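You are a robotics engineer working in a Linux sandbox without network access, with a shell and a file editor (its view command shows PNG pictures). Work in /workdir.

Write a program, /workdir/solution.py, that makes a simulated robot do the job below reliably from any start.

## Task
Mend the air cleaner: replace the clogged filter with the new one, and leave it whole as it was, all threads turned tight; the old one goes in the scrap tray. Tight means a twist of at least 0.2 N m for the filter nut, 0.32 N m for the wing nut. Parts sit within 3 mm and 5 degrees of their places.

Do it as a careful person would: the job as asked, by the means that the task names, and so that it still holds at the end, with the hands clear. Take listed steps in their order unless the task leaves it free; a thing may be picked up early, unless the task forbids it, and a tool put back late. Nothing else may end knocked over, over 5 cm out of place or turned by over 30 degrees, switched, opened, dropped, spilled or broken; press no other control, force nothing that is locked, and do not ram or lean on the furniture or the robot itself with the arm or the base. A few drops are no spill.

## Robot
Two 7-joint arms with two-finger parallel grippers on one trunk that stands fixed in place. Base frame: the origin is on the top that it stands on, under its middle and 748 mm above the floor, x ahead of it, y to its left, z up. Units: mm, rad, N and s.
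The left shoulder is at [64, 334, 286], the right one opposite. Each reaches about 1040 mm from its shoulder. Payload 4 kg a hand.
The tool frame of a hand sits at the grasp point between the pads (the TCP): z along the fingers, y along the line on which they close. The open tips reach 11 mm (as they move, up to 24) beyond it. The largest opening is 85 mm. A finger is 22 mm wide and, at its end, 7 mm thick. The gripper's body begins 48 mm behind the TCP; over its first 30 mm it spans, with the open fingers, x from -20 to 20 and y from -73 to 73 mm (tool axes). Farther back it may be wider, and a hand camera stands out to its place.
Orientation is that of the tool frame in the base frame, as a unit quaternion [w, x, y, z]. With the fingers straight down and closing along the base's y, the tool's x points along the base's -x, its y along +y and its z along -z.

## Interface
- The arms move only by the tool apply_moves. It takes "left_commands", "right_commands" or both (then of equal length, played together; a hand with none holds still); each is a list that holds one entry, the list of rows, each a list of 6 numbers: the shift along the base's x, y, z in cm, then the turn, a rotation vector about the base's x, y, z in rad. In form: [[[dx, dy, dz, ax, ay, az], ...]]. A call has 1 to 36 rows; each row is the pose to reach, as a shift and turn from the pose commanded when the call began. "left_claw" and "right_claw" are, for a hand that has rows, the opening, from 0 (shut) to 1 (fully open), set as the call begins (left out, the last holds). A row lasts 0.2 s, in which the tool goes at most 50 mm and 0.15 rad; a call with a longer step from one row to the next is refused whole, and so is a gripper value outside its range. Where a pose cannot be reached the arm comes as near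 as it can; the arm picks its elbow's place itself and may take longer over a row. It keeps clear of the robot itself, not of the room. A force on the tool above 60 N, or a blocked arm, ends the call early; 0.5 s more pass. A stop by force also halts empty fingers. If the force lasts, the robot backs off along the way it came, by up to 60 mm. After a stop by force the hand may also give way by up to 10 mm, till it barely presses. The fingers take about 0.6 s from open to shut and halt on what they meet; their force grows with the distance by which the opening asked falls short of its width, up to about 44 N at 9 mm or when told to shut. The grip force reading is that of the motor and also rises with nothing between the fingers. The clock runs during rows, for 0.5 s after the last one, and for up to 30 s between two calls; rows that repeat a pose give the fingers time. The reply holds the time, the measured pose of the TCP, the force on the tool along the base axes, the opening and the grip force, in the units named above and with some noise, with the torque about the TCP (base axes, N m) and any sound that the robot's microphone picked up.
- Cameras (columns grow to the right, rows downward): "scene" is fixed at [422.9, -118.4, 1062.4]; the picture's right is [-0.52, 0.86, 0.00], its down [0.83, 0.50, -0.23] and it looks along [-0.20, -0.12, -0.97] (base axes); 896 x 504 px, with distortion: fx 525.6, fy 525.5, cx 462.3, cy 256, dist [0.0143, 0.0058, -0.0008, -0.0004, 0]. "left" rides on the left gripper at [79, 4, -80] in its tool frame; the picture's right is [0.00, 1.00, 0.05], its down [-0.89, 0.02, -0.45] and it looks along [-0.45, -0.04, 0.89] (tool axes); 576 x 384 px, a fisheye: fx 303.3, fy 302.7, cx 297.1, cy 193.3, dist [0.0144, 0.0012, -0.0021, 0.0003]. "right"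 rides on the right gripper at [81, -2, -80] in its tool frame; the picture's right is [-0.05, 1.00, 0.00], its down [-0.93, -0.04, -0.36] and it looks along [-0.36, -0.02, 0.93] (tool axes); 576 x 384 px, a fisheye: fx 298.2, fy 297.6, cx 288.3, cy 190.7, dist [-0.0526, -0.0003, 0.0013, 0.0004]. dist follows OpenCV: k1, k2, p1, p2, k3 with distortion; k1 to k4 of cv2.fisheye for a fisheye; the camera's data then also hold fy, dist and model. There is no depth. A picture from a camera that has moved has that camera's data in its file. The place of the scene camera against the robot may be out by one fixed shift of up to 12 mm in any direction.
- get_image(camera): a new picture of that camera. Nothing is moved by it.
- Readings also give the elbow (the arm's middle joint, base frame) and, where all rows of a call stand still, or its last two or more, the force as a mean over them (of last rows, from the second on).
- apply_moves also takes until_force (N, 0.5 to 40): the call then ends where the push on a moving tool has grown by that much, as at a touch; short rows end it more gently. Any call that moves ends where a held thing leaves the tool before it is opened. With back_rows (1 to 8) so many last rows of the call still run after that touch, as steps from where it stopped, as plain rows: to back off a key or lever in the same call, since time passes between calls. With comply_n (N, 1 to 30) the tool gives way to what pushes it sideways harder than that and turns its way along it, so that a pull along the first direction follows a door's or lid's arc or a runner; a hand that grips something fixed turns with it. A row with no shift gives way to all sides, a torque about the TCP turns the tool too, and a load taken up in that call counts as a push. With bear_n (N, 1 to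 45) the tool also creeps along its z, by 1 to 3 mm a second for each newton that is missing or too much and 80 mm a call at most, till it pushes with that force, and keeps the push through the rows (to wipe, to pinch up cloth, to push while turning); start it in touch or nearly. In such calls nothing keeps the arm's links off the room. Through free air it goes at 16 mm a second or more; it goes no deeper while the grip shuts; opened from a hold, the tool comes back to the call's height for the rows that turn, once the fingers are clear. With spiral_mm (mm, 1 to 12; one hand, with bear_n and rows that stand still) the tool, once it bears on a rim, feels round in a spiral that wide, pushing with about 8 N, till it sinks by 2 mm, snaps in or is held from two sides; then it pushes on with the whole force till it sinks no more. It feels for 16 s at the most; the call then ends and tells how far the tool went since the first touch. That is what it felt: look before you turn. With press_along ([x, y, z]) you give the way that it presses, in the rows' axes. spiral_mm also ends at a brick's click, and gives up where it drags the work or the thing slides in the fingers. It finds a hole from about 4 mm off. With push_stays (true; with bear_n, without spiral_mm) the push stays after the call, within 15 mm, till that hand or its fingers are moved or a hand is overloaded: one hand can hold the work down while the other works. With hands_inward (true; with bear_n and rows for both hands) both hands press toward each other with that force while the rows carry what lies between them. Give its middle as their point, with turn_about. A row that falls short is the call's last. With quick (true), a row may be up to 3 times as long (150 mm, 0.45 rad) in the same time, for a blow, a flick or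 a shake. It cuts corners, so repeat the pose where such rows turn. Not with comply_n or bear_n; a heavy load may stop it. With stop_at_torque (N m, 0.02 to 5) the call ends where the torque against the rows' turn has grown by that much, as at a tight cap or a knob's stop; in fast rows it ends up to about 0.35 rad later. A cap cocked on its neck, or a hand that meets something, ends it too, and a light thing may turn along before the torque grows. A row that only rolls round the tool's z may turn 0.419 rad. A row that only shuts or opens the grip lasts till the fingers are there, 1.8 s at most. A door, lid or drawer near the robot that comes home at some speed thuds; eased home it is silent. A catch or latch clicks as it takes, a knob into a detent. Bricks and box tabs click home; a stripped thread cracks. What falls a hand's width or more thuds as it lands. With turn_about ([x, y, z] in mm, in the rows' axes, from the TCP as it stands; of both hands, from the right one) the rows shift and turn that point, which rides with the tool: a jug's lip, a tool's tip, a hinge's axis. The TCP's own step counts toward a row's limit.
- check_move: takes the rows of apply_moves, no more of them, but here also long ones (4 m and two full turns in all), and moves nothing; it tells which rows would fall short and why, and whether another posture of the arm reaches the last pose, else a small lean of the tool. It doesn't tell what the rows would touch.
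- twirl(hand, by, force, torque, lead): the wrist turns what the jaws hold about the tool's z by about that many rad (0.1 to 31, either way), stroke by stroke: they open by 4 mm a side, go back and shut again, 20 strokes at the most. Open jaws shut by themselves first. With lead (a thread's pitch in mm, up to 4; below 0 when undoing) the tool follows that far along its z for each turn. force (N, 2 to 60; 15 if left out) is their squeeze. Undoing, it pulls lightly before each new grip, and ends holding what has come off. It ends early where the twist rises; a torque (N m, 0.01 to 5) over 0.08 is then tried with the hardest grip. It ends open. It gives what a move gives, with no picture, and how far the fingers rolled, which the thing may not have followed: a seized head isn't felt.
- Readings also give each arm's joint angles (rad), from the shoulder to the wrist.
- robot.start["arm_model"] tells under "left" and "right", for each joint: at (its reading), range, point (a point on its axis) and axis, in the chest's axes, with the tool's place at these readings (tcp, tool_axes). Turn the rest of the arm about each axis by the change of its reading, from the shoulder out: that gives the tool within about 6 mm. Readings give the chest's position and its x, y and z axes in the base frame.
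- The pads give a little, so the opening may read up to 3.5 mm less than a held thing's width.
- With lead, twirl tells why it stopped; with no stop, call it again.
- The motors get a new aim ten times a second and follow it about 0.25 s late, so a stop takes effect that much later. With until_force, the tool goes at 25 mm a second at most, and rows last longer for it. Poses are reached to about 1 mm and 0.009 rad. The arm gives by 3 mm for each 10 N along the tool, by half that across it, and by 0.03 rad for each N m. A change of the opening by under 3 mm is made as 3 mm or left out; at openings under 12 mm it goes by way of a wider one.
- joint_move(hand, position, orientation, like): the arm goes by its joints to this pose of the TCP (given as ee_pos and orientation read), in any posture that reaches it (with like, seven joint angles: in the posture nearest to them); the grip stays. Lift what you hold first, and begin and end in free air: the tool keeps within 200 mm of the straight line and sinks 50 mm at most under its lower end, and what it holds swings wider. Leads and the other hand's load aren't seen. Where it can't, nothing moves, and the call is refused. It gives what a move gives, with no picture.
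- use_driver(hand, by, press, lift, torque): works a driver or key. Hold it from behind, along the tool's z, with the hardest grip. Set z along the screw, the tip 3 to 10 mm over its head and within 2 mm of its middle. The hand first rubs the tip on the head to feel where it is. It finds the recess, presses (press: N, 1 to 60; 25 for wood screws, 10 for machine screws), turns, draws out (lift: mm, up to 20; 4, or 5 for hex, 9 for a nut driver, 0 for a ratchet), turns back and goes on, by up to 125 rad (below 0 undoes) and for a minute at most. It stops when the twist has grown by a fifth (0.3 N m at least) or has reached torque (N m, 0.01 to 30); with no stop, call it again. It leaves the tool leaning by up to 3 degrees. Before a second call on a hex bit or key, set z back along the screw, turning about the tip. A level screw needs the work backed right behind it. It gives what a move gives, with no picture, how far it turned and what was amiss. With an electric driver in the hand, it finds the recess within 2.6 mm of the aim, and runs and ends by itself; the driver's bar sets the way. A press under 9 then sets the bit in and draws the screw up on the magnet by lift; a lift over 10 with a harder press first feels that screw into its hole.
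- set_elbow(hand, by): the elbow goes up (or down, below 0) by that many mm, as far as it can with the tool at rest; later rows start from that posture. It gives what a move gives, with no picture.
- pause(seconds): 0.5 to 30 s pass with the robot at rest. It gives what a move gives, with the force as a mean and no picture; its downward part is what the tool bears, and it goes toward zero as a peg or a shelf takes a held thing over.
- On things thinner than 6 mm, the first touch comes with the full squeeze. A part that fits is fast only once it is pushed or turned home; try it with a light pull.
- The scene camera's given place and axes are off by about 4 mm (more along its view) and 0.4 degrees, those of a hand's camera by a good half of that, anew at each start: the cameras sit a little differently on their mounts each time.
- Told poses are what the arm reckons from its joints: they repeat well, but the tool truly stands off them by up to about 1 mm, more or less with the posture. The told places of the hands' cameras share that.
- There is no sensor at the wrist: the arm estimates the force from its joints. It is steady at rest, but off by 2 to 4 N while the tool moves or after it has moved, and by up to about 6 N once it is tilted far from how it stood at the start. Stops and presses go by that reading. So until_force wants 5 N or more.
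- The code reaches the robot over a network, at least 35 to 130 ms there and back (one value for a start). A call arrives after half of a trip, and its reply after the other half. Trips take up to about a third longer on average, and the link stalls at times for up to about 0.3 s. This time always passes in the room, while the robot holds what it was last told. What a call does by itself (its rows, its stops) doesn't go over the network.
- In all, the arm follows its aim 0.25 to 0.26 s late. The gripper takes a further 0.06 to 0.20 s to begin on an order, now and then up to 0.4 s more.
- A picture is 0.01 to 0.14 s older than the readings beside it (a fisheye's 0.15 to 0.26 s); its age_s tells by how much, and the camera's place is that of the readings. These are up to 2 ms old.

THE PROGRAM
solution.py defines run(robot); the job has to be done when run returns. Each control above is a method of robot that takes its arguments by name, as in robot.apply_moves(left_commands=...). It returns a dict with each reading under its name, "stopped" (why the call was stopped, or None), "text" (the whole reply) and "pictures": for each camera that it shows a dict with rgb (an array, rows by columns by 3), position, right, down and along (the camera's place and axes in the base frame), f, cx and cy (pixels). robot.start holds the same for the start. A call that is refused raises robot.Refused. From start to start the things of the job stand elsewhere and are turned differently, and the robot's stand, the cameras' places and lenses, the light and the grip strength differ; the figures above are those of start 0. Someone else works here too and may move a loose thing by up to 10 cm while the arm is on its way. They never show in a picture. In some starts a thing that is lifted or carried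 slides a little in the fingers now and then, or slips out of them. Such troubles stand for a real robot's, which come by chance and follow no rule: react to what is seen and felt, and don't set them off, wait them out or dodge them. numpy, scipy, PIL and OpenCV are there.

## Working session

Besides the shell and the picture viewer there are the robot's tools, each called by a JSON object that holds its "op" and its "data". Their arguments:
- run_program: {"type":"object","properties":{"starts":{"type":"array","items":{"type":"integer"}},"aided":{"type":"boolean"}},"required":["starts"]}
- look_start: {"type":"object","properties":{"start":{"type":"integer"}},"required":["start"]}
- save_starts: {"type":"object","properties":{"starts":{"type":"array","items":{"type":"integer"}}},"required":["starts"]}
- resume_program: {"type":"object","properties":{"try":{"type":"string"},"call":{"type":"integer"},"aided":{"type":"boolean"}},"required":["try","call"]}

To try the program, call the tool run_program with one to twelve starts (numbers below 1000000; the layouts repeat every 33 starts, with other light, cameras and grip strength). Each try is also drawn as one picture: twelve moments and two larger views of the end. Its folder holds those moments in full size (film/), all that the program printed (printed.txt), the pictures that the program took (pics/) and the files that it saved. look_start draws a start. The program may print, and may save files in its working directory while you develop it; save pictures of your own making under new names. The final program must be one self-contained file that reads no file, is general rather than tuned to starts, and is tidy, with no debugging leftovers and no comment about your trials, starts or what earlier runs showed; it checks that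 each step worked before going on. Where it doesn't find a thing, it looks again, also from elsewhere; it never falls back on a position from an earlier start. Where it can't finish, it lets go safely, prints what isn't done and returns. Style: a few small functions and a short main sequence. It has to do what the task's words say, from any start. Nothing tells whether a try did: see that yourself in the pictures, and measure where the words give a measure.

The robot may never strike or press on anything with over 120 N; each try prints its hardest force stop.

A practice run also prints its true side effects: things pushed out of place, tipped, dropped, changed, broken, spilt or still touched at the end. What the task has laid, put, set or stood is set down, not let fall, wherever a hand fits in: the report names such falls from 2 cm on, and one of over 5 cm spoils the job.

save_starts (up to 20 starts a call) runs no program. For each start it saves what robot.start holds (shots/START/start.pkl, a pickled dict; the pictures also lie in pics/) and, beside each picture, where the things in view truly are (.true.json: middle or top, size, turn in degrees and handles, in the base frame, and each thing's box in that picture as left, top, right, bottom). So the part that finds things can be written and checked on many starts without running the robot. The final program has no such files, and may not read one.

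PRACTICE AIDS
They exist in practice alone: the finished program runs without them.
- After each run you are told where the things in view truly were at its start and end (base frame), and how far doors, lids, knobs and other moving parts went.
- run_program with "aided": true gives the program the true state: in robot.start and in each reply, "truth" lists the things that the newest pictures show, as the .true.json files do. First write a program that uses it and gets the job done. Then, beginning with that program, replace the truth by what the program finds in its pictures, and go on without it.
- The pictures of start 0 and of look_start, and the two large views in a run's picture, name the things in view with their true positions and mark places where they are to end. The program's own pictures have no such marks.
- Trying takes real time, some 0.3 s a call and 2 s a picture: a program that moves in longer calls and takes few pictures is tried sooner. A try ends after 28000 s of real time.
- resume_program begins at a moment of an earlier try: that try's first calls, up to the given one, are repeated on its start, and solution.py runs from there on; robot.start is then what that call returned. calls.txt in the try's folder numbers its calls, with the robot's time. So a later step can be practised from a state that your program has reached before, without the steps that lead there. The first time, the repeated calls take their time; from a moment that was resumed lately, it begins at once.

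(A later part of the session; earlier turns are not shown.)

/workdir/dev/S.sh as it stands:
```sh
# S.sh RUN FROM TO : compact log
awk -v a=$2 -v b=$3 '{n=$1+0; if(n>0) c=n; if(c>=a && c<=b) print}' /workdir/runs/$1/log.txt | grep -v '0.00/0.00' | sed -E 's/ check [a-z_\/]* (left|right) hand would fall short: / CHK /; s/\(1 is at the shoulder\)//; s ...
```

```bash
cd /workdir; cat src/4_job.py
```

```text
class Job:
    """The arms, the parts, and what has been learned about the bench."""

    def __init__(self, robot):
        self.arms = [Arm(robot, 'left'), Arm(robot, 'right')]
        self.wing_nut = Part('wing nut', lathe(HUB) + block_pair(*WINGS), is_black, stands_out,
                             waist=17.6, seat=142, tight=0.32)
        self.cover = Part('filter cover', lathe(COVER), is_red, waist=45, seat=48, wall=7)
        self.nut = Part('filter nut', lathe(NUT), is_brass, stands_out, waist=26.2, seat=108, tight=0.2, faint=0.12)
        self.old = Part('clogged filter', lathe(FILTER), is_dull, waist=56, seat=48)
        self.new = Part('new filter', lathe(FILTER), is_orange, waist=56, seat=48)
        self.tray = Part('scrap tray', lathe(TRAY), is_blue)
        self.parts = [self.wing_nut, self.cover, self.nut, self.old, self.new]
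        for part in self.parts:
            part.on_stud = part is not self.new
        self.bench = 0.0                               # z of the bench
        self.scale = 1.0                               # size of this air cleaner against the nominal one
        self.stud = np.zeros(2)                        # x, y of the stud
        self.main = None                               # the arm that works at the stud
        self.stroke = None                             # yaws between which that hand rolls there
        self.bare = np.ones_like(BENCH_MIDDLE)         # cells of BENCH_GRID that are free of fixed things
        self.beyond = np.zeros(self.bare.shape)        # how deep each cell lies in what stands ahead of the cleaner
        self.relay = None                              # a place kept free for passing a part between the hands
        self.failures = 0                              # of the present step
        self.troubles = Trouble, robot.Refused
        self.random = np.random.default_rng(0)

    def resize(self, scale):
        self.scale = scale
        for part in self.parts:
            part.resize(scale)

    @property
    def stud_tip(self):
        return self.bench + STUD_HEIGHT * self.scale

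    @property
    def cruise(self):
        return self.stud_tip + 60

    def at_stud(self, z, yaw):
        return np.r_[self.stud, z, yaw, 0]

    def seated(self, part):
        """The height of the TCP when it holds the part on its seat."""
        return self.bench + part.seat + part.grip

    def doubt(self, count):
        """Noise for merits, so that a step that failed is tried another way."""
        return self.random.normal(0, 2 * self.failures, count)

    def standing(self, but):
        """What stands on the bench, as upright cylinders: x, y, radius, top."""
        loose = [part.cylinder() for part in self.parts + [self.tray]
                 if part is not but and not part.on_stud and not part.lost]
        columns = [(*arm.foot, 61, ROBOT_HEIGHT) for arm in self.arms]
        return np.array(loose + columns + TRUNK + [(*self.stud, self.cover.radius, self.stud_tip)])

    def obstacles(self, but):
        """Those cylinders and, as thin ones, all unknown things, taken to rise steeply from their edges."""
        low = np.minimum(STEEP * ndimage.distance_transform_edt(~self.bare) * CELL, STUD_HEIGHT)
        tall = np.minimum(STEEP * ndimage.maximum_filter1d(self.beyond, 21), TALLEST)
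        unknown = np.dstack([BENCH_GRID, 0 * low, self.bench + np.maximum(low, tall)])[::2, ::2]
        return np.r_[unknown[~self.bare[::2, ::2]], self.standing(but)]


# ---------------------------------------------------------------- planning

def gaps(pose, discs, obstacles):
    """For each disc that rides on the hand and each obstacle near: the gap beside it, the disc's z, its top."""
    points = pose[:3] + attitude(*pose[3:]).apply(discs[:, :3])
    near = obstacles[norm(obstacles[:, :2] - pose[:2], axis=1) < 160 + 250 * abs(pose[4]) + obstacles[:, 2]]
    beside = cdist(points[:, :2], near[:, :2]) - discs[:, 3:] - near[:, 2]
    return beside, points[:, 2:] - discs[:, 3:] * abs(np.sin(pose[4])), near[:, 3]


def safe_height(job, arm, pose, obstacles):
    """The least z at which the hand and its load are well clear of everything round a pose."""
    discs = np.r_[HAND, np.pad(arm.cargo[::5], ((0, 0), (0, 1)))] if arm.load else HAND
    beside, heights, tops = gaps(pose, discs, obstacles)
    below = np.where((beside < 25) & (tops < ROBOT_HEIGHT), tops, job.bench).max(1, initial=job.bench + 15)
    return pose[2] + (below + 12 - heights[:, 0]).max()


def merit(job, arm, pose, obstacles):
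    """How well the hand fits into a pose: above zero if it is clear and not cramped, -inf if out of reach."""
    twist = abs(pose[3] - arm.bearing(pose))
    if twist > 2.3 or not (arm.reaches(pose) and arm.reaches(at_height(pose, job.cruise))):
        return -np.inf
    beside, heights, tops = gaps(pose, HAND, obstacles)
    gap = np.maximum(beside, heights - tops).min(initial=20)
    cramp = max(CRAMPED - norm(drawn_back(pose, TOOL_LENGTH)[:2] - arm.foot), 0)
    ease = gap - 3 * twist - 10 * abs(pose[4]) - cramp / 5
    return 22 + ease - 100 * (gap < 2) - 45 * (cramp > 0)


def holds(job, part, at, ways, obstacles):
    """The holds within reach on a part that rests in a pose, for some ways (arm, lean, end lean)."""
    oblong = part.winged or at[4] == LYING
    for arm, lean, end_lean in ways:
        quarters = np.array([0, 1, 2, 3] if lean == end_lean else [0] if at[4] == LYING else [0, 2])
        for yaw in arm.bearing(at) + (wrap(at[3] + quarters * np.pi / 2 - arm.bearing(at)) if oblong else TWISTS):
            pose = part.grip_pose(at, yaw, lean)
            makeshift = oblong and crosswise(at, yaw) == bool(at[4])
            hold = Hold(merit(job, arm, pose, obstacles) - 25 * makeshift, arm, pose, end_lean)
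            if np.isfinite(hold.merit) and part.width(at, yaw) < 75:
                yield hold


def ways_forward(job, at, wish):
    """The ways to hold a part that bring it nearer to being upright in the wished (arm, lean)."""
    return [(arm, *TURN_OVER) for arm in job.arms] if at[4] else [(*wish, wish[1])]


def best_hold(job, part, at, wish):
    """A hold that is a way forward if one fits in, else the best by which the part can be moved."""
    forward = ways_forward(job, at, wish)
    ways = forward + [(arm, lean, lean) for arm in job.arms for lean in LEANS]
    found = list(holds(job, part, at, ways, job.obstacles(part)))
    if not found:
        raise Trouble(f'no hand can get to the {part.name} or to its place')
    merits = [hold.merit + 40 * ((hold.arm, hold.pose[4], hold.end_lean) in forward) for hold in found]
    return found[np.argmax(merits + job.doubt(len(found)))]


def free_places(job, part, spare_relay):
    """Clear places on the bench, the roomiest and handiest first."""
    room = ndimage.distance_transform_edt(job.bare) * CELL
    for x, y, radius, top in job.standing(part):
        room = np.minimum(room, distances([x, y]) - radius - 10 - top / 15)
    merits = np.minimum(room - part.radius, 50) - norm((BENCH_GRID - [230, job.stud[1]]) * [0.2, 0.06], axis=-1)
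    usable = (room > part.radius + 10) & (BENCH_GRID[..., 0] > 0) & (BENCH_GRID % 15 == 0).all(-1)
    if spare_relay and job.failures < 3:
        merits -= np.maximum(part.radius + 100 - distances(job.relay), 0)
        usable &= ~within(job.relay, part.radius + 60)
    return BENCH_GRID[usable][np.argsort(job.doubt(usable.sum()) - merits[usable])]


def placement(job, arm, xy, floor, obstacles):
    """The best way to set the arm's load down at xy: merit, the hand's pose, and the pose the part then has."""
    part, lean = arm.load, arm.hold.end_lean
    points = attitude(0, lean).apply(arm.cargo)
    low, high = points.min(0), points.max(0)
    z = floor + max(-low[2], tip_depth(arm.read('grip_width'), lean))
    poses = [np.array([*xy - (low + high)[:2] / 2 @ heading([yaw, yaw + np.pi / 2]), z, yaw, lean])
             for yaw in arm.bearing(xy) + TWISTS]
    merits = [merit(job, arm, pose, obstacles) for pose in poses]
    pose = poses[np.argmax(merits)]
    if lean == arm.hold.pose[4]:
        yaw, tilt = part.pose[3] + pose[3] - arm.hold.pose[3], part.pose[4]
    else:
        yaw, tilt = pose[3], part.pose[4] - LYING
    return max(merits), pose, np.r_[xy, floor + (high[2] - low[2]) / 2, yaw, tilt, 0]


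# ---------------------------------------------------------------- moving about

def lifted(job, arm, route, obstacles):
    """Two paths along a route that clear everything: one high up, one no higher than need be."""
    heights = ndimage.maximum_filter1d([safe_height(job, arm, pose, obstacles) for pose in route], 3)
    end = at_height(route[-1], max(route[-1, 2], heights[-1]))
    low = ndimage.grey_closing(heights, 5)
    high = np.maximum(low, np.maximum(route[:, 2], job.cruise))
    return [np.array([arm.aim, *map(at_height, route, levels), end]) for levels in (high, low)]


def travel(job, arm, pose, hover=0, **options):
    """Move to a place over a pose, by a way that the arm can follow on into that pose. A load is kept low."""
    arm.parked = False
    if job.failures or not arm.load:
        arm.unwind()
    obstacles = job.obstacles(arm.load)
    high, low = zip(*[lifted(job, arm, route, obstacles) for route in arm.routes(at_height(pose, pose[2] + hover))])
    for paths in (low, high) if arm.load else (high, low):
        for k in np.argsort([path[:, 2].mean() + 2 * k for k, path in enumerate(paths)]):
            if arm.count_reachable([*paths[k], pose]) > len(paths[k]):
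                return arm.play(spaced(paths[k], 20 if paths is low or pose[2] < job.cruise else 35), **options)
    arm.barred.append(pose)
    raise Trouble(f'the {arm.side} arm has no way to where it has to go')


def park(job, arm):
    if not arm.parked:
        travel(job, arm, np.array([200, 700 * arm.outward, 400, 1.2 * arm.outward, 0]))
        arm.parked = True


def go(job, arm, pose, **options):
    """Travel, with the other arm out of the way."""
    for other in job.arms:
        if other is not arm:
            park(job, other)
    travel(job, arm, pose, **options)


# ---------------------------------------------------------------- finding things

def fit_on_seat(job, views, part, region):
    part.pose[2] = job.bench + part.seat
    return fit(views, part, region - 1.0, np.full(region.shape, part.pose[2]), part.rests()[:1])


def fit_on_stud(job, views, part, odds, floor):
    """The best sighting of the part caught on the stud, at any height and maybe askew; it is given as upright."""
    heights = part.height / 2 + np.arange(3, job.stud_tip - job.bench - part.seat, 5)
    rest = list(product(heights, np.arange(12) * np.pi / 6, (0, 0.2, 0.45), [0]))
    sighting = fit(views, part, np.where(within(job.stud, 0.65 * part.flank), odds, -1), floor, [rest])
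    x, y, z, yaw, tilt, _ = sighting.pose
    return sighting._replace(pose=np.r_[[x, y] + 0.4 * part.height * tilt * heading(yaw), z, yaw, 0, 0])


def size_by(job, views, part, scales, region):
    """Place and size the air cleaner so that a part on its seat shows best. True if enough of it showed."""
    sightings = {}
    for scale in scales:
        job.resize(scale)
        sightings[scale] = fit_on_seat(job, views, part, region)
    job.resize(max(scales, key=lambda scale: sightings[scale].merit))
    job.stud = sightings[job.scale].pose[:2]
    return sightings[job.scale].score > 0.33


def sight(job, views, part, region):
    """The best sighting of a loose part in a region: at rest, less likely among fixed things, or caught on the stud."""
    for other in job.parts:
        if other is not part and not other.on_stud and not other.lost:
            region = region & ~within(other.pose, other.radius)
    seat = within(job.stud, job.old.radius)
    odds = np.where(region & (job.beyond < 25), part.odds() - 0.35 * ~(job.bare | seat), -1)
    floor = job.bench + np.where(seat, part.seat, TRAY_FLOOR * within(job.tray.pose, 55))
    return likeliest([fit(views, part, odds, floor, part.rests()), fit_on_stud(job, views, part, odds, floor)])


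def believe(job, part, sighting, least=CLEARLY):
    """Take the part to be where it was sighted, if enough of it showed. True if so."""
    part.lost = sighting.score < least
    if not part.lost:
        part.pose = sighting.pose
        part.on_stud = norm(part.pose[:2] - job.stud) < max(part.flank, 0.55 * part.height)
    return not part.lost


def look_closely(job, arm, part):
    """True if the part shows near its place. One that was long sought may rest oddly, so less of it has to."""
    sighting = sight(job, [arm.look()], part, within(part.pose, 30 + part.radius))
    return believe(job, part, sighting, CLEARLY if len(part.missed) < 3 else BARELY)


def overlook(job, xy):
    """A picture of a place from well above it, by the hand that is better placed."""
    xy = np.array([np.clip(xy[0], 200, 340), xy[1]])
    arm = min(job.arms, key=lambda arm: abs(norm(xy - arm.foot) - 430) + 120 * arm.parked)
    xy = arm.foot + np.clip(norm(xy - arm.foot), 320, 600) * heading(arm.bearing(xy))
    go(job, arm, np.r_[xy, job.cruise + 40, 0, 0])
    return arm.look()


def look_round(job, place):
    """Pairs of pictures and the regions they show, first round a place, then all over the bench."""
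    first = np.add(place[:2], [40, 0])
    for xy in [first, *sorted(LOOKOUTS, key=lambda xy: norm(xy - first))]:
        yield [overlook(job, xy + [0, side]) for side in (-45, 45)], within(xy, 320)


def search(job, part):
    """Look for a loose part, each time telling it another way. False if even the best sighting is doubtful."""
    if len(part.missed) == TRIES:
        raise Trouble(f'the search for the {part.name} is given up')
    if part.missed:
        part.colours.reverse()
    part.missed.append(tuple(part.pose[:2]))
    sightings = []
    for views, region in look_round(job, part.missed[0]):
        sightings.append(sight(job, views, part, region))
        if sightings[-1].merit > 0.62 and believe(job, part, sightings[-1], CLEARLY - 0.02):
            return True
    if not believe(job, part, likeliest(sightings), BARELY):
        raise Trouble(f'the {part.name} was not found')
    return False


def search_tray(job):
    if not any(find_tray(views, job.tray, job.bench) for views, _ in look_round(job, job.tray.pose)):
        raise Trouble('the scrap tray was not found')


def recognise(job, views):
    """Find the air cleaner, its rough size, the tray and the new filter. True if all were seen."""
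    return (size_by(job, views, job.cover, (0.88, 0.94, 1.0, 1.07), BENCH_GRID[..., 0] > 0)
            and find_tray(views, job.tray, job.bench)
            and believe(job, job.new, sight(job, views, job.new, ~within(job.stud, 60))))


def map_bench(job, views):
    job.bare = np.sum([view.bare_bench() for view in views], 0) >= 2
    job.bare |= within(job.new.pose, 50) | within(job.tray.pose, 100)
    x = BENCH_GRID[..., 0]
    job.beyond = x - np.maximum.accumulate(np.where(job.bare | (x < job.stud[0] + 90), x, x.min()))


def survey(job):
    """Look over the bench with both hands, map it, and choose the arm that works at the stud."""
    views = []
    for arm in sorted(job.arms, key=lambda arm: -arm.aim[1] * arm.outward):
        travel(job, arm, np.array([300, 420 * arm.outward, 400, 0, 0]))
        views.append(arm.look())
    for arm in job.arms:
        go(job, arm, np.array([300, 130 * arm.outward, 400, 0, 0]))
        views.append(arm.look())
    if not recognise(job, views) and not recognise(job, views + [overlook(job, xy) for xy in LOOKOUTS]):
        raise Trouble('the air cleaner, the tray or the new filter was not found')
    map_bench(job, views)
    poses = [job.at_stud(z, 0) for z in (job.seated(job.old), job.cruise)]
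    job.main = max(job.arms, key=lambda arm: (all(map(arm.reaches, poses)), -abs(norm(job.stud - arm.foot) - 470)))


def feel_bench(job):
    """Choose a place that both hands can get to, and feel the bench's height there."""
    obstacles = job.obstacles(None)
    for least, xy in product(COMFORTS, free_places(job, job.old, spare_relay=False)):
        at = np.r_[xy, job.bench + job.old.height / 2, 0, 0, 0]
        fitting = {arm: [hold for hold in holds(job, job.old, at, [(arm, 0, 0)], obstacles) if hold.merit > least]
                   for arm in job.arms}
        if all(fitting.values()):
            pose = max(fitting[job.main], key=lambda hold: hold.merit).pose
            go(job, job.main, at_height(pose, job.cruise), opening=0)
            job.relay, job.bench = xy, job.main.feel_top(0, 25)
            return
    raise Trouble('there is no free place on the bench')


def roll_limit(job, step):
    """How far the hand over the stud can roll one way, with room to spare between its camera and the robot."""
    yaws = step * np.arange(34)
    places = job.stud + (7 + job.failures) * heading(yaws)
    counts = [job.main.count_reachable([np.r_[xy, z, yaw, 0] for xy, yaw in zip(places, yaws)])
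              for z in (job.seated(job.nut), job.seated(job.wing_nut), job.cruise)]
    return step * (min(counts) - 1.5)


def find_stroke(job):
    """Find the half turn over the stud, or as much of it as there is room for, that strains the arm least."""
    low, high = roll_limit(job, -0.1), roll_limit(job, 0.1)
    length = min(np.pi, high - low)
    if length < 1.6:
        raise Trouble('the hand has no room to turn the nuts')
    slack = min(0.2, (high - low - length) / 2)
    first = np.clip(job.main.bearing(job.stud) - length / 2, low + slack, high - length - slack)
    job.stroke = first, first + length
    return job.stroke


def look_at_stud(job, yaw):
    job.main.line(job.at_stud(job.cruise, yaw))
    return job.main.look()


def in_stroke(job, yaw):
    """That yaw or the opposite one, whichever the hand over the stud can roll to."""
    middle = np.mean(job.stroke)
    return np.clip(middle + wrap(yaw - middle, np.pi), *job.stroke)


def find_wing_nut(job, views):
    """The wing nut's place on the stud, and the yaw at which the fingers fit beside its wings."""
    _, shown, poses = zip(*[fit_on_seat(job, [view], job.wing_nut, within(job.stud, 12)) for view in views])
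    if min(shown) < BARELY:
        raise Trouble('the wing nut was not seen on the stud')
    return np.mean(poses, 0)[:2], in_stroke(job, poses[-1][3] + np.pi / 2)


def measure_cleaner(job):
    """Find the stud's place by looking from both sides, and the cleaner's size by touch."""
    arm = job.main
    go(job, arm, job.at_stud(job.cruise, 0), opening=85)
    views = [look_at_stud(job, yaw) for yaw in find_stroke(job)]
    size_by(job, views, job.wing_nut, np.arange(0.86, 1.15, 0.02), within(job.stud, 25))
    job.stud, beside_wings = find_wing_nut(job, views)
    arm.line(job.at_stud(job.cruise, beside_wings), wait=3, opening=28)
    growth = (arm.feel_top(job.bench + job.wing_nut.seat, 35) - job.bench) / job.wing_nut.seat
    if abs(growth - 1) > 0.1:
        raise Trouble('the cover was not felt where it was seen')
    job.resize(job.scale * growth)
    job.stud, _ = find_wing_nut(job, views)


# ---------------------------------------------------------------- taking and setting down

def unscrew(job, part):
    """Turn the held nut off stroke by stroke."""
    arm, (first, last), z = job.main, job.stroke, job.main.aim[2]
    for _ in range(STROKES):
        z = min(z + PITCH * (last - arm.aim[3]) / (2 * np.pi), job.seated(part) + THREAD)
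        arm.line(job.at_stud(z, last), rate=0.3)
        if arm.load_is_free():
            return
        arm.regrasp(part, job.at_stud(z, first))
    raise Trouble(f'the {part.name} does not come off')


def reach_round(job, part):
    """Bring the open fingers round a part on the stud: at its seat, or across it where a search has found it."""
    arm, pose = job.main, job.at_stud(job.seated(part), 0)
    if part.missed and not part.tight:
        pose = part.grip_pose(part.pose, in_stroke(job, part.pose[3]), 0)
    go(job, arm, np.r_[pose[:2], max(job.cruise, pose[2] + 30), 0, 0])
    if part.tight:
        pose[3], _ = find_stroke(job)
    if part.winged:
        _, pose[3] = find_wing_nut(job, [look_at_stud(job, 0)])
    arm.align(pose, opening=opening_for(part.waist))
    arm.to_height(pose[2] + 30)
    if arm.touch(pose[2]) and arm.aim[2] > pose[2] + 3:
        part.lose(pose)
        raise Trouble(f'the fingers do not get round the {part.name}')


def take_off(job, part):
    """Take the uppermost part off the stud. Returns the arm that holds it."""
    arm, part.pose[4] = job.main, 0
    reach_round(job, part)
    arm.grasp(part)
    if part.tight:
        unscrew(job, part)
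    part.pose = np.r_[arm.aim[:2], arm.pose[2] - part.grip + part.height / 2, arm.aim[3] + np.pi / 2, 0, 0]
    arm.carry(Hold(0, arm, np.r_[arm.aim[:4], 0], 0))
    arm.to_height(job.stud_tip + part.grip + 12, step=10)
    return arm


def approach(job, part, wish):
    """Bring a hand over a loose part and look. Returns the hold on it, or None if it cannot be taken as planned."""
    tilt, plan = part.pose[4], best_hold(job, part, part.pose, wish)
    go(job, plan.arm, plan.pose, hover=HOVER, opening=85)
    if plan.arm.touch(plan.pose[2] + HOVER) or not look_closely(job, plan.arm, part):
        plan.arm.barred.append(plan.pose)
        return None
    found = holds(job, part, part.pose, [(plan.arm, plan.pose[4], plan.end_lean)], job.obstacles(part))
    return next((hold for hold in found if part.pose[4] == tilt and alike(hold.pose, plan.pose, 0.15)), None)


def pick(job, part, wish):
    """Take a part from wherever it is. Returns the arm that holds it."""
    for _ in range(TRIES):
        if part.lost:
            search(job, part)
        if part.on_stud:
            return take_off(job, part)
        hold = approach(job, part, wish)
        if hold:
            arm = hold.arm
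            arm.align(hold.pose, opening=min(part.width(part.pose, hold.pose[3]) + 18, 85))
            if arm.touch(hold.pose[2]):
                arm.to_height(arm.aim[2] + 3)
            if arm.aim[2] < hold.pose[2] + 10:
                arm.grasp(part)
                arm.carry(hold)
                return arm
            arm.barred.append(hold.pose)
    raise Trouble(f'the {part.name} could not be picked up')


def set_down(job, arm, pose, landing):
    """Lower the held part by touch, let go, and see that it is there."""
    part = arm.load
    go(job, arm, pose)
    if not arm.touch(pose[2] - 10) or arm.aim[2] > pose[2] + 20:
        job.bare &= ~within(pose, 30)
        raise Trouble(f'the {part.name} found no footing')
    part.pose = landing
    arm.release()
    if not look_closely(job, arm, part):
        search(job, part)


def stow(job, arm, wish, spare_relay=True):
    """Set the held part down at a clear place from which it can get on toward the wished hand."""
    part, obstacles = arm.load, job.obstacles(arm.load)
    for least, xy in product(COMFORTS, free_places(job, part, spare_relay)):
        fitness, pose, landing = placement(job, arm, xy, job.bench, obstacles)
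        later = holds(job, part, landing, ways_forward(job, landing, wish), obstacles)
        if fitness > least and any(hold.merit > least for hold in later):
            return set_down(job, arm, pose, landing)
    raise Trouble(f'there is no free place for the {part.name}')


def fetch(job, part, wish):
    """Get the part upright into the wished (arm, lean), setting it down in between if need be."""
    for _ in range(TRIES):
        arm = pick(job, part, wish)
        if not part.pose[4] and (arm, arm.hold.end_lean) == wish:
            return
        stow(job, arm, wish, spare_relay=False)
    raise Trouble(f'the {part.name} could not be got into the right hand')


def put_aside(job, part):
    """Take a part off the cleaner and stand it on the bench, unless it is clearly seen to have fallen there."""
    wish, doubtful = (job.main, 0), part.lost and not search(job, part)
    if doubtful or part.on_stud or norm(part.pose[:2] - job.stud) < job.cover.radius:
        stow(job, pick(job, part, wish), wish)


def scrap(job, part):
    """Stand a part in the tray, and see that it is in it."""
    search_tray(job)
    if part.lost:
        search(job, part)
    if norm(part.pose[:2] - job.tray.pose[:2]) < 40 and not part.on_stud:
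        return
    floor = job.bench + TRAY_FLOOR
    hold = best_hold(job, part, np.r_[job.tray.pose[:2], floor + part.height / 2, 0, 0, 0], (job.main, 0))
    fetch(job, part, (hold.arm, hold.end_lean))
    set_down(job, hold.arm, *placement(job, hold.arm, job.tray.pose[:2], floor, job.obstacles(part))[1:])
    search_tray(job)
    if norm(part.pose[:2] - job.tray.pose[:2]) > 40:
        raise Trouble(f'the {part.name} is not in the tray')


# ---------------------------------------------------------------- assembling

def lower_onto_stud(job, part):
    """Lower the held part over the stud, feeling for the hole if it lands on something."""
    arm, seated = job.main, job.seated(part)
    go(job, arm, job.at_stud(seated, 0))
    arm.align(job.at_stud(seated, find_stroke(job)[1] if part.tight else 0))
    arm.touch(seated - 6)
    if arm.pose[2] > (job.stud_tip + part.grip - 2.2 if part.tight else seated + 4):
        arm.play([arm.aim] * 2, bear_n=8, spiral_mm=6)
    if arm.pose[2] > seated + 20:
        raise Trouble(f'the {part.name} does not go over the stud')


def start_thread(job, part):
    """Give the held nut its first half turn round the stud, pressing lightly, and feel that it holds."""
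    arm, (x, y) = job.main, job.main.aim[:2] - job.stud
    turns = np.linspace(0, job.stroke[0] - arm.aim[3], 14)[1:]
    places = job.stud + np.hypot(x, y) * heading(np.arctan2(y, x) + turns)
    arm.play([np.r_[xy, arm.aim[2], arm.aim[3] + turn, 0] for xy, turn in zip(places, turns)], bear_n=5)
    arm.to_height(arm.aim[2] + 2)
    if arm.load_is_free():
        part.on_stud = False
        raise Trouble(f'the {part.name} did not catch the thread')


def screw_down(job, part):
    """Run the nut down; where it drags, go on bit by bit until it keeps resisting, with more twist than is asked."""
    arm, (first, last) = job.main, job.stroke
    z, resistance, idle = job.seated(part) + 1.5, 0, []
    arm.align(job.at_stud(z, first), opening=opening_for(part.waist))
    for _ in range(STROKES):
        arm.regrasp(part, job.at_stud(z + PITCH / 2, last))
        idle.append(arm.read('ft_torque')[2])
        drags = resistance or arm.line(job.at_stud(z, first), rate=0.25, stop_at_torque=0.3)
        while drags and arm.aim[3] > first + 0.05:
            arm.line(arm.aim - [0, 0, 0, 0.12, 0])
            twist = arm.read('ft_torque')[2] - np.median(idle)
            resistance = max(0, resistance + twist - 0.75 * part.tight)
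            if resistance > 1.6 and twist > part.tight + 0.15:
                return
    raise Trouble(f'the {part.name} does not get tight')


def put_on(job, part):
    """Put a part on the stud, turn it tight if it is a nut, and feel that it is down on its seat."""
    arm, top = job.main, job.bench + part.seat + part.height
    put_aside(job, part)
    fetch(job, part, (arm, 0))
    lower_onto_stud(job, part)
    part.on_stud = True
    if part.tight:
        start_thread(job, part)
        screw_down(job, part)
    yaw = arm.aim[3]
    if part.winged and arm.read('grip_width') < 30:
        yaw = np.clip(yaw + np.copysign(np.pi / 2, np.mean(job.stroke) - yaw), *job.stroke)  # across the wings
    arm.release()
    arm.align(job.at_stud(top, yaw), opening=14)
    if abs(arm.feel_top(top, 15) - top) > 2.5:
        raise Trouble(f'the {part.name} is not down on its seat')


# ---------------------------------------------------------------- the job

def free_hands(job):
    """Put down what is held: at a clear place or, as a last resort, right where it is."""
    for arm in job.arms:
        part = arm.load
        if part and part.on_stud:
            arm.release()
        elif part and job.failures not in (TRIES // 2, TRIES - 1):
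            stow(job, arm, (arm, 0))
        elif part:
            arm.touch(job.bench)
            arm.release()
            part.lose(arm.aim)


def withdraw(job):
    for arm in job.arms:
        park(job, arm)


def attempt(job, step, *parts):
    """Do a step; after trouble, put down what is held and try again. True if it was done."""
    for job.failures in range(TRIES):
        try:
            free_hands(job)
            step(job, *parts)
            return True
        except job.troubles as trouble:
            print(f'{step.__name__}: {trouble}')
        for part in parts:
            if part.missed and job.failures % 4 == 3:  # its sighting leads nowhere
                part.lose(part.pose)
    return False


def run(robot):
    job = Job(robot)
    steps = [(survey,), (feel_bench,), (measure_cleaner,),
             (put_aside, job.wing_nut), (put_aside, job.cover), (put_aside, job.nut), (scrap, job.old),
             (put_on, job.new), (put_on, job.nut), (put_on, job.cover), (put_on, job.wing_nut)]
    while steps and attempt(job, *steps[0]):
        steps.pop(0)
    attempt(job, withdraw)
    for step, *parts in steps:
        print('Not done:', step.__name__.replace('_', ' '), *(f'the {part.name}' for part in parts))
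```

```bash
cd /workdir; cat src/3_vision.py; cat src/9_debug.py; cat dev/drops.txt
```

```text
def lathe(outline):
    """A round solid, as a stack of rings."""
    return [np.array([np.c_[radius * heading(np.arange(24) * np.pi / 12), np.full(24, z)] for radius, z in outline])]


def block_pair(half, inner, outer, *levels):
    """Two blocks opposite each other along y, as stacks of rings."""
    corners = np.array([(half, inner), (half, outer), (-half, outer), (-half, inner)])
    return [np.array([np.c_[side * corners, np.full(4, z)] for z in levels]) for side in (1, -1)]


def mesh_edges(rings):
    """Short pieces of the edges of a stack of rings: middle, span, both faces' normals, weight, is-a-ring."""
    after = np.roll(rings, -1, 1)
    normals = np.cross(after[:-1] - rings[1:], after[1:] - rings[:-1])
    normals /= norm(normals, axis=-1, keepdims=True)
    cap = np.broadcast_to([0, 0, 1], normals[:1].shape)
    pieces = []
    for edges, is_ring in (([rings, after, np.r_[-cap, normals], np.r_[normals, cap]], True),
                           ([rings[:-1], rings[1:], normals, np.roll(normals, 1, 1)], False)):
        for start, end, one, other in np.stack(edges, 2).reshape(-1, 4, 3):
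            count = int(norm(end - start) / np.ptp(rings) * 5) + 1
            span = (end - start) / count
            in_end_face = one[2] * other[2] > 0.99
            if is_ring or not in_end_face:
                pieces += [np.r_[start + span * (k + 0.5), span, one, other, 3 if in_end_face else 1, is_ring]
                           for k in range(count)]
    return pieces


class Part:
    """A loose thing: its shape and colour, and where it was last known to be."""

    def __init__(self, name, solids, *colours, waist=0, seat=0, tight=0, faint=0, wall=0):
        self.name, self.tight, self.winged = name, tight, len(solids) > 1
        self.colours = list(colours)  # ways to tell its pixels; the first is in use
        self.faint = faint            # the share of its edges that a close look misses when it is upside down
        self.wall = wall              # of a cup too wide for the hand: the width gripped across its curved wall
        self.missed = []              # places at which it has been missed since it was last held
        self.edges = np.float32([piece for solid in solids for piece in mesh_edges(solid)])
        self.nominal = np.array([*self.edges[:, 1:3].max(0), waist, seat])
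        self.edges[:, 2] -= self.nominal[1] / 2
        self.pose = np.zeros(6)
        self.on_stud = self.lost = False
        self.resize(1.0)

    def resize(self, scale):
        """Set the measures; the waist is the width gripped, the seat the foot's height on the stud."""
        self.scale = scale
        self.radius, self.height, self.waist, self.seat = self.nominal * scale
        self.grip = max(self.height + 4, 26)                         # height of the TCP over the foot
        self.flank = self.waist / 2 if self.winged else self.radius  # height of the axis when it lies

    def gapes(self, at):
        """Whether in a pose it is a cup with its open end up."""
        return self.wall > 0 and at[4] > LYING

    def width(self, at, yaw):
        """The width that a hand at a yaw grips of the part in a pose; a cup that gapes is taken by its wall."""
        if self.gapes(at):
            return self.wall
        if crosswise(at, yaw):
            return self.height if at[4] == LYING else self.waist
        return 2 * self.radius if self.winged and at[5] < LYING else self.waist

    def fills(self, opening):
        """Whether fingers that halt at an opening can have the part between them."""
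        widths = [self.width(self.pose, self.pose[3] + turn) for turn in (0, np.pi / 2)]
        return min(widths) - 6 < opening < max(widths) + 12

    def grip_pose(self, at, yaw, lean):
        """The pose of a hand that holds the part, near its upper end, as it rests in a pose."""
        if at[4] == LYING:
            xy = at[:2] + (0 if self.tight or crosswise(at, yaw) else self.height / 2 - 8) * heading(at[3])
            z, floor = at[2] + 11, at[2] - self.flank
        else:
            xy = at[:2] + self.gapes(at) * (self.radius - self.wall / 2) * heading(yaw + np.pi / 2)
            floor = at[2] - self.height / 2
            z = floor + self.grip
        z = max(z, floor + tip_depth(self.width(at, yaw), lean) + 1)
        return np.array([*xy + 17 * np.sin(lean) * heading(yaw), z, yaw, lean])

    def points(self):
        return self.pose[:3] + Rotation.from_euler('ZYZ', self.pose[3:]).apply(self.edges[:, :3] * self.scale)

    def cylinder(self):
        points = self.points()
        return *self.pose[:2], norm(points[:, :2] - self.pose[:2], axis=1).max(), points[:, 2].max()

    def lose(self, place):
        self.pose[:2], self.lost = place[:2], True

    def odds(self):
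        """It is likelier near the place where it was first missed, and less likely at the other ones."""
        return -(sum(np.clip(distances(xy) - 150, 0, 450) / 1500 for xy in self.missed[:1])
                 + sum(0.1 * within(xy, 30) for xy in self.missed if xy != self.missed[0]))

    def rests(self):
        """Upright, upside down, on its side, on a wing: for each, rows of (height of the middle, yaw, tilt, roll)."""
        yaws = np.arange(24) * np.pi / 12
        ends = [[(self.height / 2, yaw, tilt, 0) for yaw in yaws[:12 if self.winged else 1]] for tilt in (0, np.pi)]
        sides = [(self.flank, (-0.27, 0.27)), (self.radius, (LYING,))] if self.winged else [(self.flank, (0,))]
        return ends + [[(z, yaw, LYING, roll) for yaw in yaws for roll in rolls] for z, rolls in sides]


def is_red(pixels, bench, fingers):
    return (pixels.red > max(0.42, bench.red + 0.25)) & (pixels.yellow < pixels.red - 0.1)


def is_orange(pixels, bench, fingers):
    return (pixels.red > bench.red + 0.13) & (pixels.yellow > 0) | is_brass(pixels, bench, fingers)


def is_brass(pixels, bench, fingers):
    gleam = 0.3 * np.maximum(pixels.light - bench.light - 0.1, 0) + np.maximum(pixels.red - bench.red - 0.05, 0)
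    return (pixels.yellow + gleam > bench.yellow + 0.1) & (pixels.yellow > pixels.red - 0.05)


def is_black(pixels, bench, fingers):
    greenish = (pixels.yellow - fingers.yellow) - 3 * (pixels.red - fingers.red) > 0.36
    return (pixels.light < bench.light - 0.35) & (pixels.red < 0.3) & (pixels.yellow < 0.3) & ~greenish


def is_dull(pixels, bench, fingers):
    return (pixels.light < bench.light + 0.1) & (abs(pixels.red - 0.2) < 0.3)


def is_blue(pixels, bench, fingers):
    blue = -pixels.red - pixels.yellow
    return (pixels.red < fingers.red - 0.22) & (blue > max(0.2, 0.3 * np.percentile(blue, 99.8)))


def stands_out(pixels, bench, fingers):
    tones = np.dstack(pixels)
    return norm((tones - cv2.blur(tones, (61, 61))) / [0.08, 0.15, 0.2], axis=-1) > 1


def resembles(tones, tone):
    return norm((tones - tone) / [0.1, 0.16, 0.6], axis=-1) < 1


class View:
    """A picture of a hand camera. The first one, taken from high up, tells the bench's tone for the later ones."""

    def __init__(self, picture, bench_tone=None):
        self.picture = picture
        self.eye = np.float32(picture['position'])
        self.axes = np.float32([picture['right'], picture['down'], picture['along']])
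        red, green, blue = cv2.split(np.log(cv2.GaussianBlur(np.float32(picture['rgb']), (0, 0), 1) + 8))
        self.tones = np.dstack([red - green, green - blue, red])
        if bench_tone is None:
            middle = self.plan(self.tones, 0)[BENCH_MIDDLE]
            samples = np.r_[middle[middle[:, :2].sum(1) > 0.15], middle[::100]]
        else:
            above_fingers = self.tones[:240:8, ::8]
            samples = np.r_[above_fingers[resembles(above_fingers, bench_tone)], [bench_tone]]
        self.bench_tone = np.median(samples, 0)
        bottom = self.tones[250::4, 60:-60:4].reshape(-1, 3)
        self.finger_tone = np.median(bottom[bottom[:, 2] <= np.percentile(bottom[:, 2], 30)], 0)
        self.fields = {}

    def project(self, points):
        x, y, z = np.moveaxis(np.float32(points - self.eye) @ self.axes.T, -1, 0)
        off_axis = np.hypot(x, y) + 1e-6
        angle = np.arctan2(off_axis, z)
        bent = angle / off_axis * np.polyval(np.float32([*self.picture['dist'][::-1], 1]), angle ** 2)
        return np.stack([x * bent * self.picture['f'] + self.picture['cx'],
                         y * bent * self.picture['fy'] + self.picture['cy']], -1, dtype=np.float32)

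    def plan(self, image, z):
        """The image laid onto BENCH_GRID at a height; zero where the camera does not see."""
        points = np.dstack([BENCH_GRID, np.full(BENCH_GRID.shape[:2], z)])
        return cv2.remap(np.float32(image), self.project(points), None, cv2.INTER_LINEAR)

    def coloured(self, part):
        """The pixels that could belong to the part."""
        pixels = Tone(*cv2.split(self.tones))
        return np.uint8(part.colours[0](pixels, Tone(*self.bench_tone), Tone(*self.finger_tone)))

    def edges(self, part, blur):
        """Directions of the edges beside the part's colour, as vectors of twice their angle."""
        blur = max(1, round(blur * self.picture['f'] / max(self.eye[2] - part.pose[2], 100)))
        if (part, blur) not in self.fields:
            soft = cv2.GaussianBlur(np.log(np.float32(self.picture['rgb']) + 25), (0, 0), blur)
            down, right = np.gradient(soft, axis=(0, 1))
            doubled = ((right + 1j * down) ** 2).sum(-1)
            doubled /= abs(doubled) + (0.05 / blur ** 0.7) ** 2
            doubled *= cv2.dilate(self.coloured(part), np.ones((2 * blur + 5,) * 2))
            self.fields[part, blur] = np.float32(np.dstack([doubled.real, doubled.imag]))
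        return self.fields[part, blur]

    def match(self, part, poses, blur):
        """For each pose of the part, the share of its visible edges that the picture shows."""
        turns = np.float32(Rotation.from_euler('ZYZ', poses[:, 3:]).as_matrix())
        points, spans = part.edges[:, :3] * part.scale, part.edges[:, 3:6] * part.scale
        eyes = np.einsum('ni,nij->nj', self.eye - poses[:, :3], turns)
        one, other = (eyes @ normals.T > (points * normals).sum(1)
                      for normals in (part.edges[:, 6:9], part.edges[:, 9:12]))
        weights = ((one != other) | (one & (part.edges[:, 13] > 0))) * part.edges[:, 12]
        used = weights.any(0)
        start, end = (self.project((points + spans * half)[used] @ turns.transpose(0, 2, 1) + poses[:, None, :3])
                      for half in (-0.05, 0.05))
        u, v = np.moveaxis(end - start, -1, 0)
        length = np.hypot(u, v) + 1e-6
        seen = cv2.remap(self.edges(part, blur), (start + end) / 2, None, cv2.INTER_LINEAR)
        along = (seen[..., 0] * (v * v - u * u) - seen[..., 1] * 2 * u * v) / length
        return (along * weights[:, used]).sum(1) / (length * weights[:, used]).sum(1)

    def bare_bench(self):
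        """The cells of BENCH_GRID that show the bench's own smooth colour."""
        tones = self.plan(self.tones, 0)
        smooth = norm(np.gradient(tones[..., 2] - tones[..., :2].sum(-1)), axis=0) < 0.12
        bare = ndimage.median_filter(resembles(tones, self.bench_tone), 5) & smooth
        patches = ndimage.label(ndimage.binary_opening(bare, iterations=2))[0]
        bare = (patches > 0) & (np.bincount(patches[BENCH_MIDDLE], minlength=patches.max() + 1)[patches] > 200)
        stains = ndimage.label(~bare)[0]
        return bare | (np.bincount(stains.ravel())[stains] < 70)


def scores(views, part, poses, blur):
    """How well each pose of the part agrees with the two views that show it best."""
    batches = np.array_split(poses, len(poses) // 400 + 1)
    each = [np.concatenate([view.match(part, batch, blur) for batch in batches]) for view in views]
    return np.sort(each, axis=0)[-2:].mean(0)


def refine(views, part, poses, free, odds):
    """Climb from the likeliest poses along the free coordinates; returns the best sighting."""
    moves = np.diag([1, 1, 1, *[1 / part.radius] * 3])[free]
    moves = np.r_[np.zeros((1, 6)), moves, -moves]
    for count, step, blur in ((100, 2, 2), (30, 1, 1), (12, 0.4, 0.5), (6, 0.15, 0.5)):
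        poses = poses[np.argsort(-scores(views, part, poses, blur) - value_at(odds, poses))[:count]]
        for _ in range(2 * len(free)):
            tried = poses[:, None] + step * moves
            score = scores(views, part, tried.reshape(-1, 6), blur).reshape(len(poses), -1)
            poses = tried[np.arange(len(poses)), score.argmax(1)]
    return likeliest(map(Sighting, score.max(1) + value_at(odds, poses), score.max(1), poses))


def fit(views, part, odds, floor, rests):
    """The best sighting of the part resting on the floor. Each cell has a height and odds, -1 where it cannot be."""
    size = 2 * int(part.radius / CELL) + 1
    plans = [view.plan(view.coloured(part), floor + part.height / 2) for view in views]
    inner, outer = (np.sort(ndimage.uniform_filter(plans, (1, k, k)), axis=0)[-2:].min(0) for k in (size, 2 * size + 1))
    cells = (odds > -1) & (inner > 0.08)
    odds = odds + ndimage.maximum_filter(np.maximum(inner - 1.7 * outer, 0), 3)  # a patch of its colour and size
    places = np.c_[BENCH_GRID[cells], floor[cells], np.zeros((cells.sum(), 3))]
    sightings = [Sighting(0, 0, part.pose)]
    allowances = {0: 0, LYING: -0.08, np.pi: (part.faint if part.missed and len(views) == 1 else 0) - 0.02}
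    for rest in rests if cells.any() else []:
        poses = (places[:, None] + np.pad(rest, ((0, 0), (2, 0)))).reshape(-1, 6)
        free = [0, 1, *2 + np.flatnonzero(np.ptp(rest, 0)[:3])]
        sightings.append(refine(views, part, poses, free, odds + allowances[poses[0, 4]]))
    return likeliest(sightings)


def find_tray(views, tray, bench):
    """The tray is the largest patch of blue. True if it was seen."""
    blue = np.sort([view.plan(view.coloured(tray), bench + 25) for view in views], axis=0)[-2:].min(0) > 0.5
    patches = ndimage.label(ndimage.binary_fill_holes(ndimage.binary_closing(blue, iterations=2)))[0]
    counts = np.bincount(patches.ravel(), minlength=2)[1:]
    if counts.max() * CELL ** 2 < 6000:
        return False
    tray.pose[:3] = *cv2.minAreaRect(np.float32(BENCH_GRID[patches == counts.argmax() + 1]))[0], bench + 18
    return True


def camera_error(view, hand):
    """How far from their true place the pads of the open hand appear."""
    pads = Part('finger pads', block_pair(*OPEN_PADS), lambda pixels, *_: pixels.light > 0)
    pads.pose = np.r_[drawn_back(hand, 10), 0]
    shifts = np.mgrid[-12:13:2, -12:13:2, -16:17:4].reshape(3, -1).T
    poses = pads.pose + np.pad(shifts, ((0, 0), (0, 3)))
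    return refine([view], pads, poses, [0, 1, 2], np.zeros((1, 1))).pose[:3] - pads.pose[:3]
import sys, json, time, traceback, builtins, pickle
_run = run
def _f(v, n=1): return ' '.join(f'{x:.{n}f}' for x in np.ravel(v))
def _log(*a): builtins.print(*a, file=open('log.txt', 'a'))
def print(*a):
    _log('!!', *a); builtins.print(_S.n, ' '.join(map(str, a))[:130])
class _Spy:
    def __init__(s, robot):
        s.robot, s.start, s.Refused, s.n, s.last, s.T = robot, robot.start, robot.Refused, 0, robot.start, {}
    def where(s):
        names = [f.name for f in traceback.extract_stack()[:-2]]
        names = [n for n in names[len(names) - names[::-1].index('run'):] if n not in ('play', '_drop_play', 'attempt', '<lambda>', '<listcomp>', '<genexpr>', 'line', 'to_height', 'go', 'fetch')]
        return '/'.join(names[-3:])
    def apply_moves(s, **kw):
        r = s.last = s.robot.apply_moves(**kw); s.n += 1
        h = 'left' if 'left_commands' in kw else 'right'; g = lambda k: r[f'{h}_{k}']
        e = Rotation.from_quat(np.roll(g('orientation'), -1)).as_euler('ZYX')
        extra = [l for l in r['text'].split('\n') if not l.startswith(('left_', 'right_', 'chest', 'clock')) and 'joints allow' not in l and 'stops so far' not in l]
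        extra = [re.sub(r'stopped in row.*force on the tool changed.*', 'TOUCH', re.sub(r'stopped in row.*torque grew.*', 'TORQUE', l)) for l in extra]
        _log(f"{s.n} {r['clock']:.0f} {h[0]} {s.where()} p={_f(g('ee_pos'))} y={e[0]:.2f}" + (f" l={e[1]:.2f}" if abs(e[1]) > .02 else '') + f" F={_f(g('contact_force'), 0)} Tz={g('ft_torque')[2]:.2f} w={g('grip_width')}" + (f" q={_f(g('joint angles'))}" if s.where().endswith('travel') or extra[:1] not in ([], ['TOUCH'], ['TORQUE']) else ''), *extra)
        return r
    def check_move(s, **kw):
        r = s.robot.check_move(**kw); s.n += 1
        if 'every row' not in r['text']: _log(s.n, 'check', s.where(), re.sub(r'(, \d+)+', '..', r['text'])[:150])
        return r
    def get_image(s, camera):
        r = s.robot.get_image(camera=camera); s.n += 1
        T = r.get('truth', []); s.T.update({t['name']: t for t in T})
        part = None; f = sys._getframe()
        while f and part is None: part = f.f_locals.get('part'); f = f.f_back
        name = getattr(part, 'name', None)
        json.dump(dict(n=s.n, cam=camera, where=s.where(), part=name, truth=T, **{k: s.last.get(f'{camera}_{k}') for k in ('ee_pos', 'orientation', 'grip_width')}), o := open('views.jsonl', 'a'), default=lambda a: np.array(a).tolist()); o.write('\n'); o.close()
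        return r
    def __getattr__(s, k):
        def call(**kw):
            r = getattr(s.robot, k)(**kw); s.n += 1; _log(s.n, k, kw, r.get('clock'), r.get(f"{kw.get('hand')}_joint angles"), r.get(f"{kw.get('hand')}_ee_pos"), r.get('stopped')); return r
        return call
_fit, _attempt = fit, attempt
def fit(views, part, *a):
    t0 = time.process_time(); r = me, sc, po = _fit(views, part, *a); t = _S.T.get(part.name)
    _log(_S.n, f'FIT {part.name} x{len(views)} {sc:.2f}/{me:.2f} at {_f(po[:3], 0)} yaw={np.degrees(po[3]):.0f} tilt={np.degrees(po[4]):.0f} {time.process_time() - t0:.0f}s', f"| err={_f(po[:3] - t['centre'])} yaw={t['yaw']} tilt={t['tilt']}" if t else '')
    return r
def attempt(job, step, *parts):
    state = dict(job={k: getattr(job, k) for k in ('bench', 'scale', 'stud', 'stroke', 'relay')}, bare=np.packbits(job.bare), main=job.main and job.arms.index(job.main), tones=[a.bench_tone for a in job.arms], arms=[(np.median(a.camera_errors, 0) if a.camera_errors else None, a.parked) for a in job.arms], parts=[(p.pose, p.on_stud, p.lost) for p in job.parts + [job.tray]])
    pickle.dump(state, open(f'state_{_S.n}.pkl', 'wb'))
    _log('==', _S.n, step.__name__, *[p.name for p in parts], f'bench={job.bench:.1f} scale={job.scale:.3f} stud={_f(job.stud)}', _f(job.stroke or 0, 2))
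    return _attempt(job, step, *parts)
def _restore(robot, blob):
    import zlib, base64
    state = pickle.loads(zlib.decompress(base64.b64decode(blob))); job = Job(robot); job.__dict__.update(state['job']); job.resize(job.scale)
    job.bare = np.unpackbits(state['bare'])[:job.bare.size].reshape(job.bare.shape) > 0; job.main = job.arms[state['main']]
    x = BENCH_GRID[..., 0]; job.beyond = x - np.maximum.accumulate(np.where(job.bare | (x < job.stud[0] + 90), x, x.min()))
    for a, a.bench_tone in zip(job.arms, state.get('tones', [])): pass
    for a, (e, a.parked) in zip(job.arms, state['arms']): a.camera_errors = [e] * 3
    for p, (p.pose, p.on_stud, p.lost) in zip(job.parts + [job.tray], state['parts']): pass
    return job
def run(robot):
    global _S
    _S = _Spy(robot)
    try: _run(_S); builtins.print('END cpu', round(time.process_time()))
    except Exception as e:
        _log(traceback.format_exc()); builtins.print('FAIL', repr(e)[:200])
_play = Arm.play
_done = {}
def _drop_play(self, poses, opening=None, **options):
    names = [f.name for f in traceback.extract_stack()]
    if self.load and names[-2] == 'travel' and 'free_hands' not in names:
        part = self.load; key = part.name, 'lower_onto_stud' in names
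        if key not in _done:
            rng = _done[key] = np.random.default_rng([SEED, len(_done), int(abs(self.robot.start['left_ee_pos'][0]) * 10)])
            if rng.random() < CHANCE[part.name]:
                k = max(1, int(len(poses) * (rng.uniform(0.5, 1) if key[1] or part.name == 'new filter' else rng.uniform(0, 0.4))))
                _play(self, poses[:k]); _log('DROP', _S.n, part.name, _f(self.aim, 0))
                _play(self, poses[k - 1:k + 2], opening=opening_for(part.waist)); part.lose(self.aim)
                raise Trouble(f'TEST DROP {part.name}')
    if _S.n > 950: raise RuntimeError('too long')
    return _play(self, poses, opening, **options)
Arm.play = _drop_play
```

```bash
cd /workdir; ls runs/061_start505 | head -30; cat runs/061_start505/printed.txt | cut -c1-200 | head -60; echo; cat runs/061_start486/printed.txt | cut -c1-200 | head -30; bash dev/S.sh 061_start486 322 345 220
```

```text
calls.txt
film
film.png
log.txt
pics
printed.txt
solution.py
state_0.pkl
state_115.pkl
state_158.pkl
state_22.pkl
state_225.pkl
state_27.pkl
state_302.pkl
state_326.pkl
state_45.pkl
state_490.pkl
views.jsonl
126 put_aside: TEST DROP filter cover
217 put_aside: TEST DROP filter nut
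244 scrap: TEST DROP clogged filter
386 put_on: the filter nut slipped out of the hand
560 put_on: TEST DROP filter cover
912 put_on: the filter cover could not be picked up
FAIL RuntimeError('too long')

179 put_aside: TEST DROP filter nut
242 scrap: TEST DROP clogged filter
336 put_on: the fingers did not get the new filter
356 put_on: TEST DROP new filter
403 put_on: TEST DROP new filter
727 put_on: the fingers did not get the filter nut
898 put_on: the fingers did not get the filter nut
FAIL RuntimeError('too long')
324 539 l approach/park/travel p=199.1 699.8 399.1 y=1.20 w=84.9 q=-0.6 0.2 0.8 1.4 -0.1 1.6 0.2 head pan, tilt: [0.567, 1.119]
326 547 r pick/approach/travel p=272.2 -112.4 189.2 y=0.60 w=85.2 q=-0.2 0.4 -1.2 2.1 0.5 1.0 -0.8 head pan, tilt: [0.567, 1.119]
327 551 r pick/approach/travel p=232.4 78.7 101.9 y=1.18 w=85.2 q=0.6 0.8 -1.0 1.8 0.8 1.0 -0.7 head pan, tilt: [0.567, 1.119]
328 552 r pick/approach/touch p=232.6 78.8 102.5 y=1.18 w=85.2 q=0.6 0.8 -1.0 1.8 0.8 1.0 -0.7 head pan, tilt: [0.567, 1.119]
329 552 r approach/look_closely/look p=232.6 78.8 102.6 y=1.18 w=85.2 q=0.6 0.8 -1.0 1.8 0.8 1.0 -0.7 head pan, tilt: [0.567, 1.119]
330 FIT new filter x1 0.81/1.22 at 227 77 18 yaw=0 tilt=0 0s | err=0.4 -0.2 0.1 yaw=97.0 tilt=0
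331 554 r put_on/pick/align p=232.6 78.8 102.5 y=1.18 w=70.1 q=0.6 0.8 -1.0 1.8 0.8 1.0 -0.7 head pan, tilt: [0.567, 1.119]
332 555 r put_on/pick/align p=227.5 76.8 102.0 y=1.18 w=70.1 q=0.6 0.8 -1.0 1.8 0.8 1.0 -0.7 head pan, tilt: [0.567, 1.119]
333 558 r put_on/pick/touch p=227.6 76.2 49.6 y=1.18 w=70.1 q=0.6 0.9 -0.9 1.8 0.9 0.9 -0.8 head pan, tilt: [0.567, 1.119]
334 560 r put_on/pick/grasp p=227.2 76.2 49.3 y=1.18 w=0.0 q=0.6 0.9 -0.9 1.8 0.9 0.9 -0.8 head pan, tilt: [0.567, 1.119]
335 561 r pick/grasp/release p=227.7 76.6 49.3 y=1.18 w=56.1 q=0.6 0.9 -0.9 1.8 0.9 0.9 -0.8 head pan, tilt: [0.567, 1.119]
336 562 r pick/grasp/release p=228.0 76.5 94.9 y=1.18 w=56.1 q=0.6 0.8 -1.0 1.8 0.9 1.0 -0.8 head pan, tilt: [0.567, 1.119]
!! put_on: the fingers did not get the new filter
338 565 r look_round/overlook/travel p=267.4 32.0 230.6 y=-0.00 w=56.1 q=0.4 0.5 -0.9 1.7 0.4 1.2 -1.4 head pan, tilt: [0.567, 1.119]
339 566 r look_round/overlook/look p=267.6 31.4 230.6 y=-0.00 w=84.9 q=0.4 0.5 -0.9 1.7 0.4 1.2 -1.4 head pan, tilt: [0.567, 1.119]
342 568 r look_round/overlook/travel p=267.8 121.8 229.6 y=-0.00 w=84.9 q=0.7 0.7 -0.8 1.4 0.5 1.3 -1.5 head pan, tilt: [0.567, 1.119]
343 569 r look_round/overlook/look p=267.8 121.6 230.3 y=-0.00 w=84.9 q=0.7 0.7 -0.8 1.4 0.5 1.3 -1.5 head pan, tilt: [0.567, 1.119]
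344 FIT new filter x2 0.80/1.23 at 234 -8 18 yaw=0 tilt=0 2s | err=-0.2 0.0 0.1 yaw=99.0 tilt=0
344 FIT new filter x2 0.02/0.02 at 210 220 79 yaw=180 tilt=28 1s | err=-24.0 227.8 61.4 yaw=99.0 tilt=0
```

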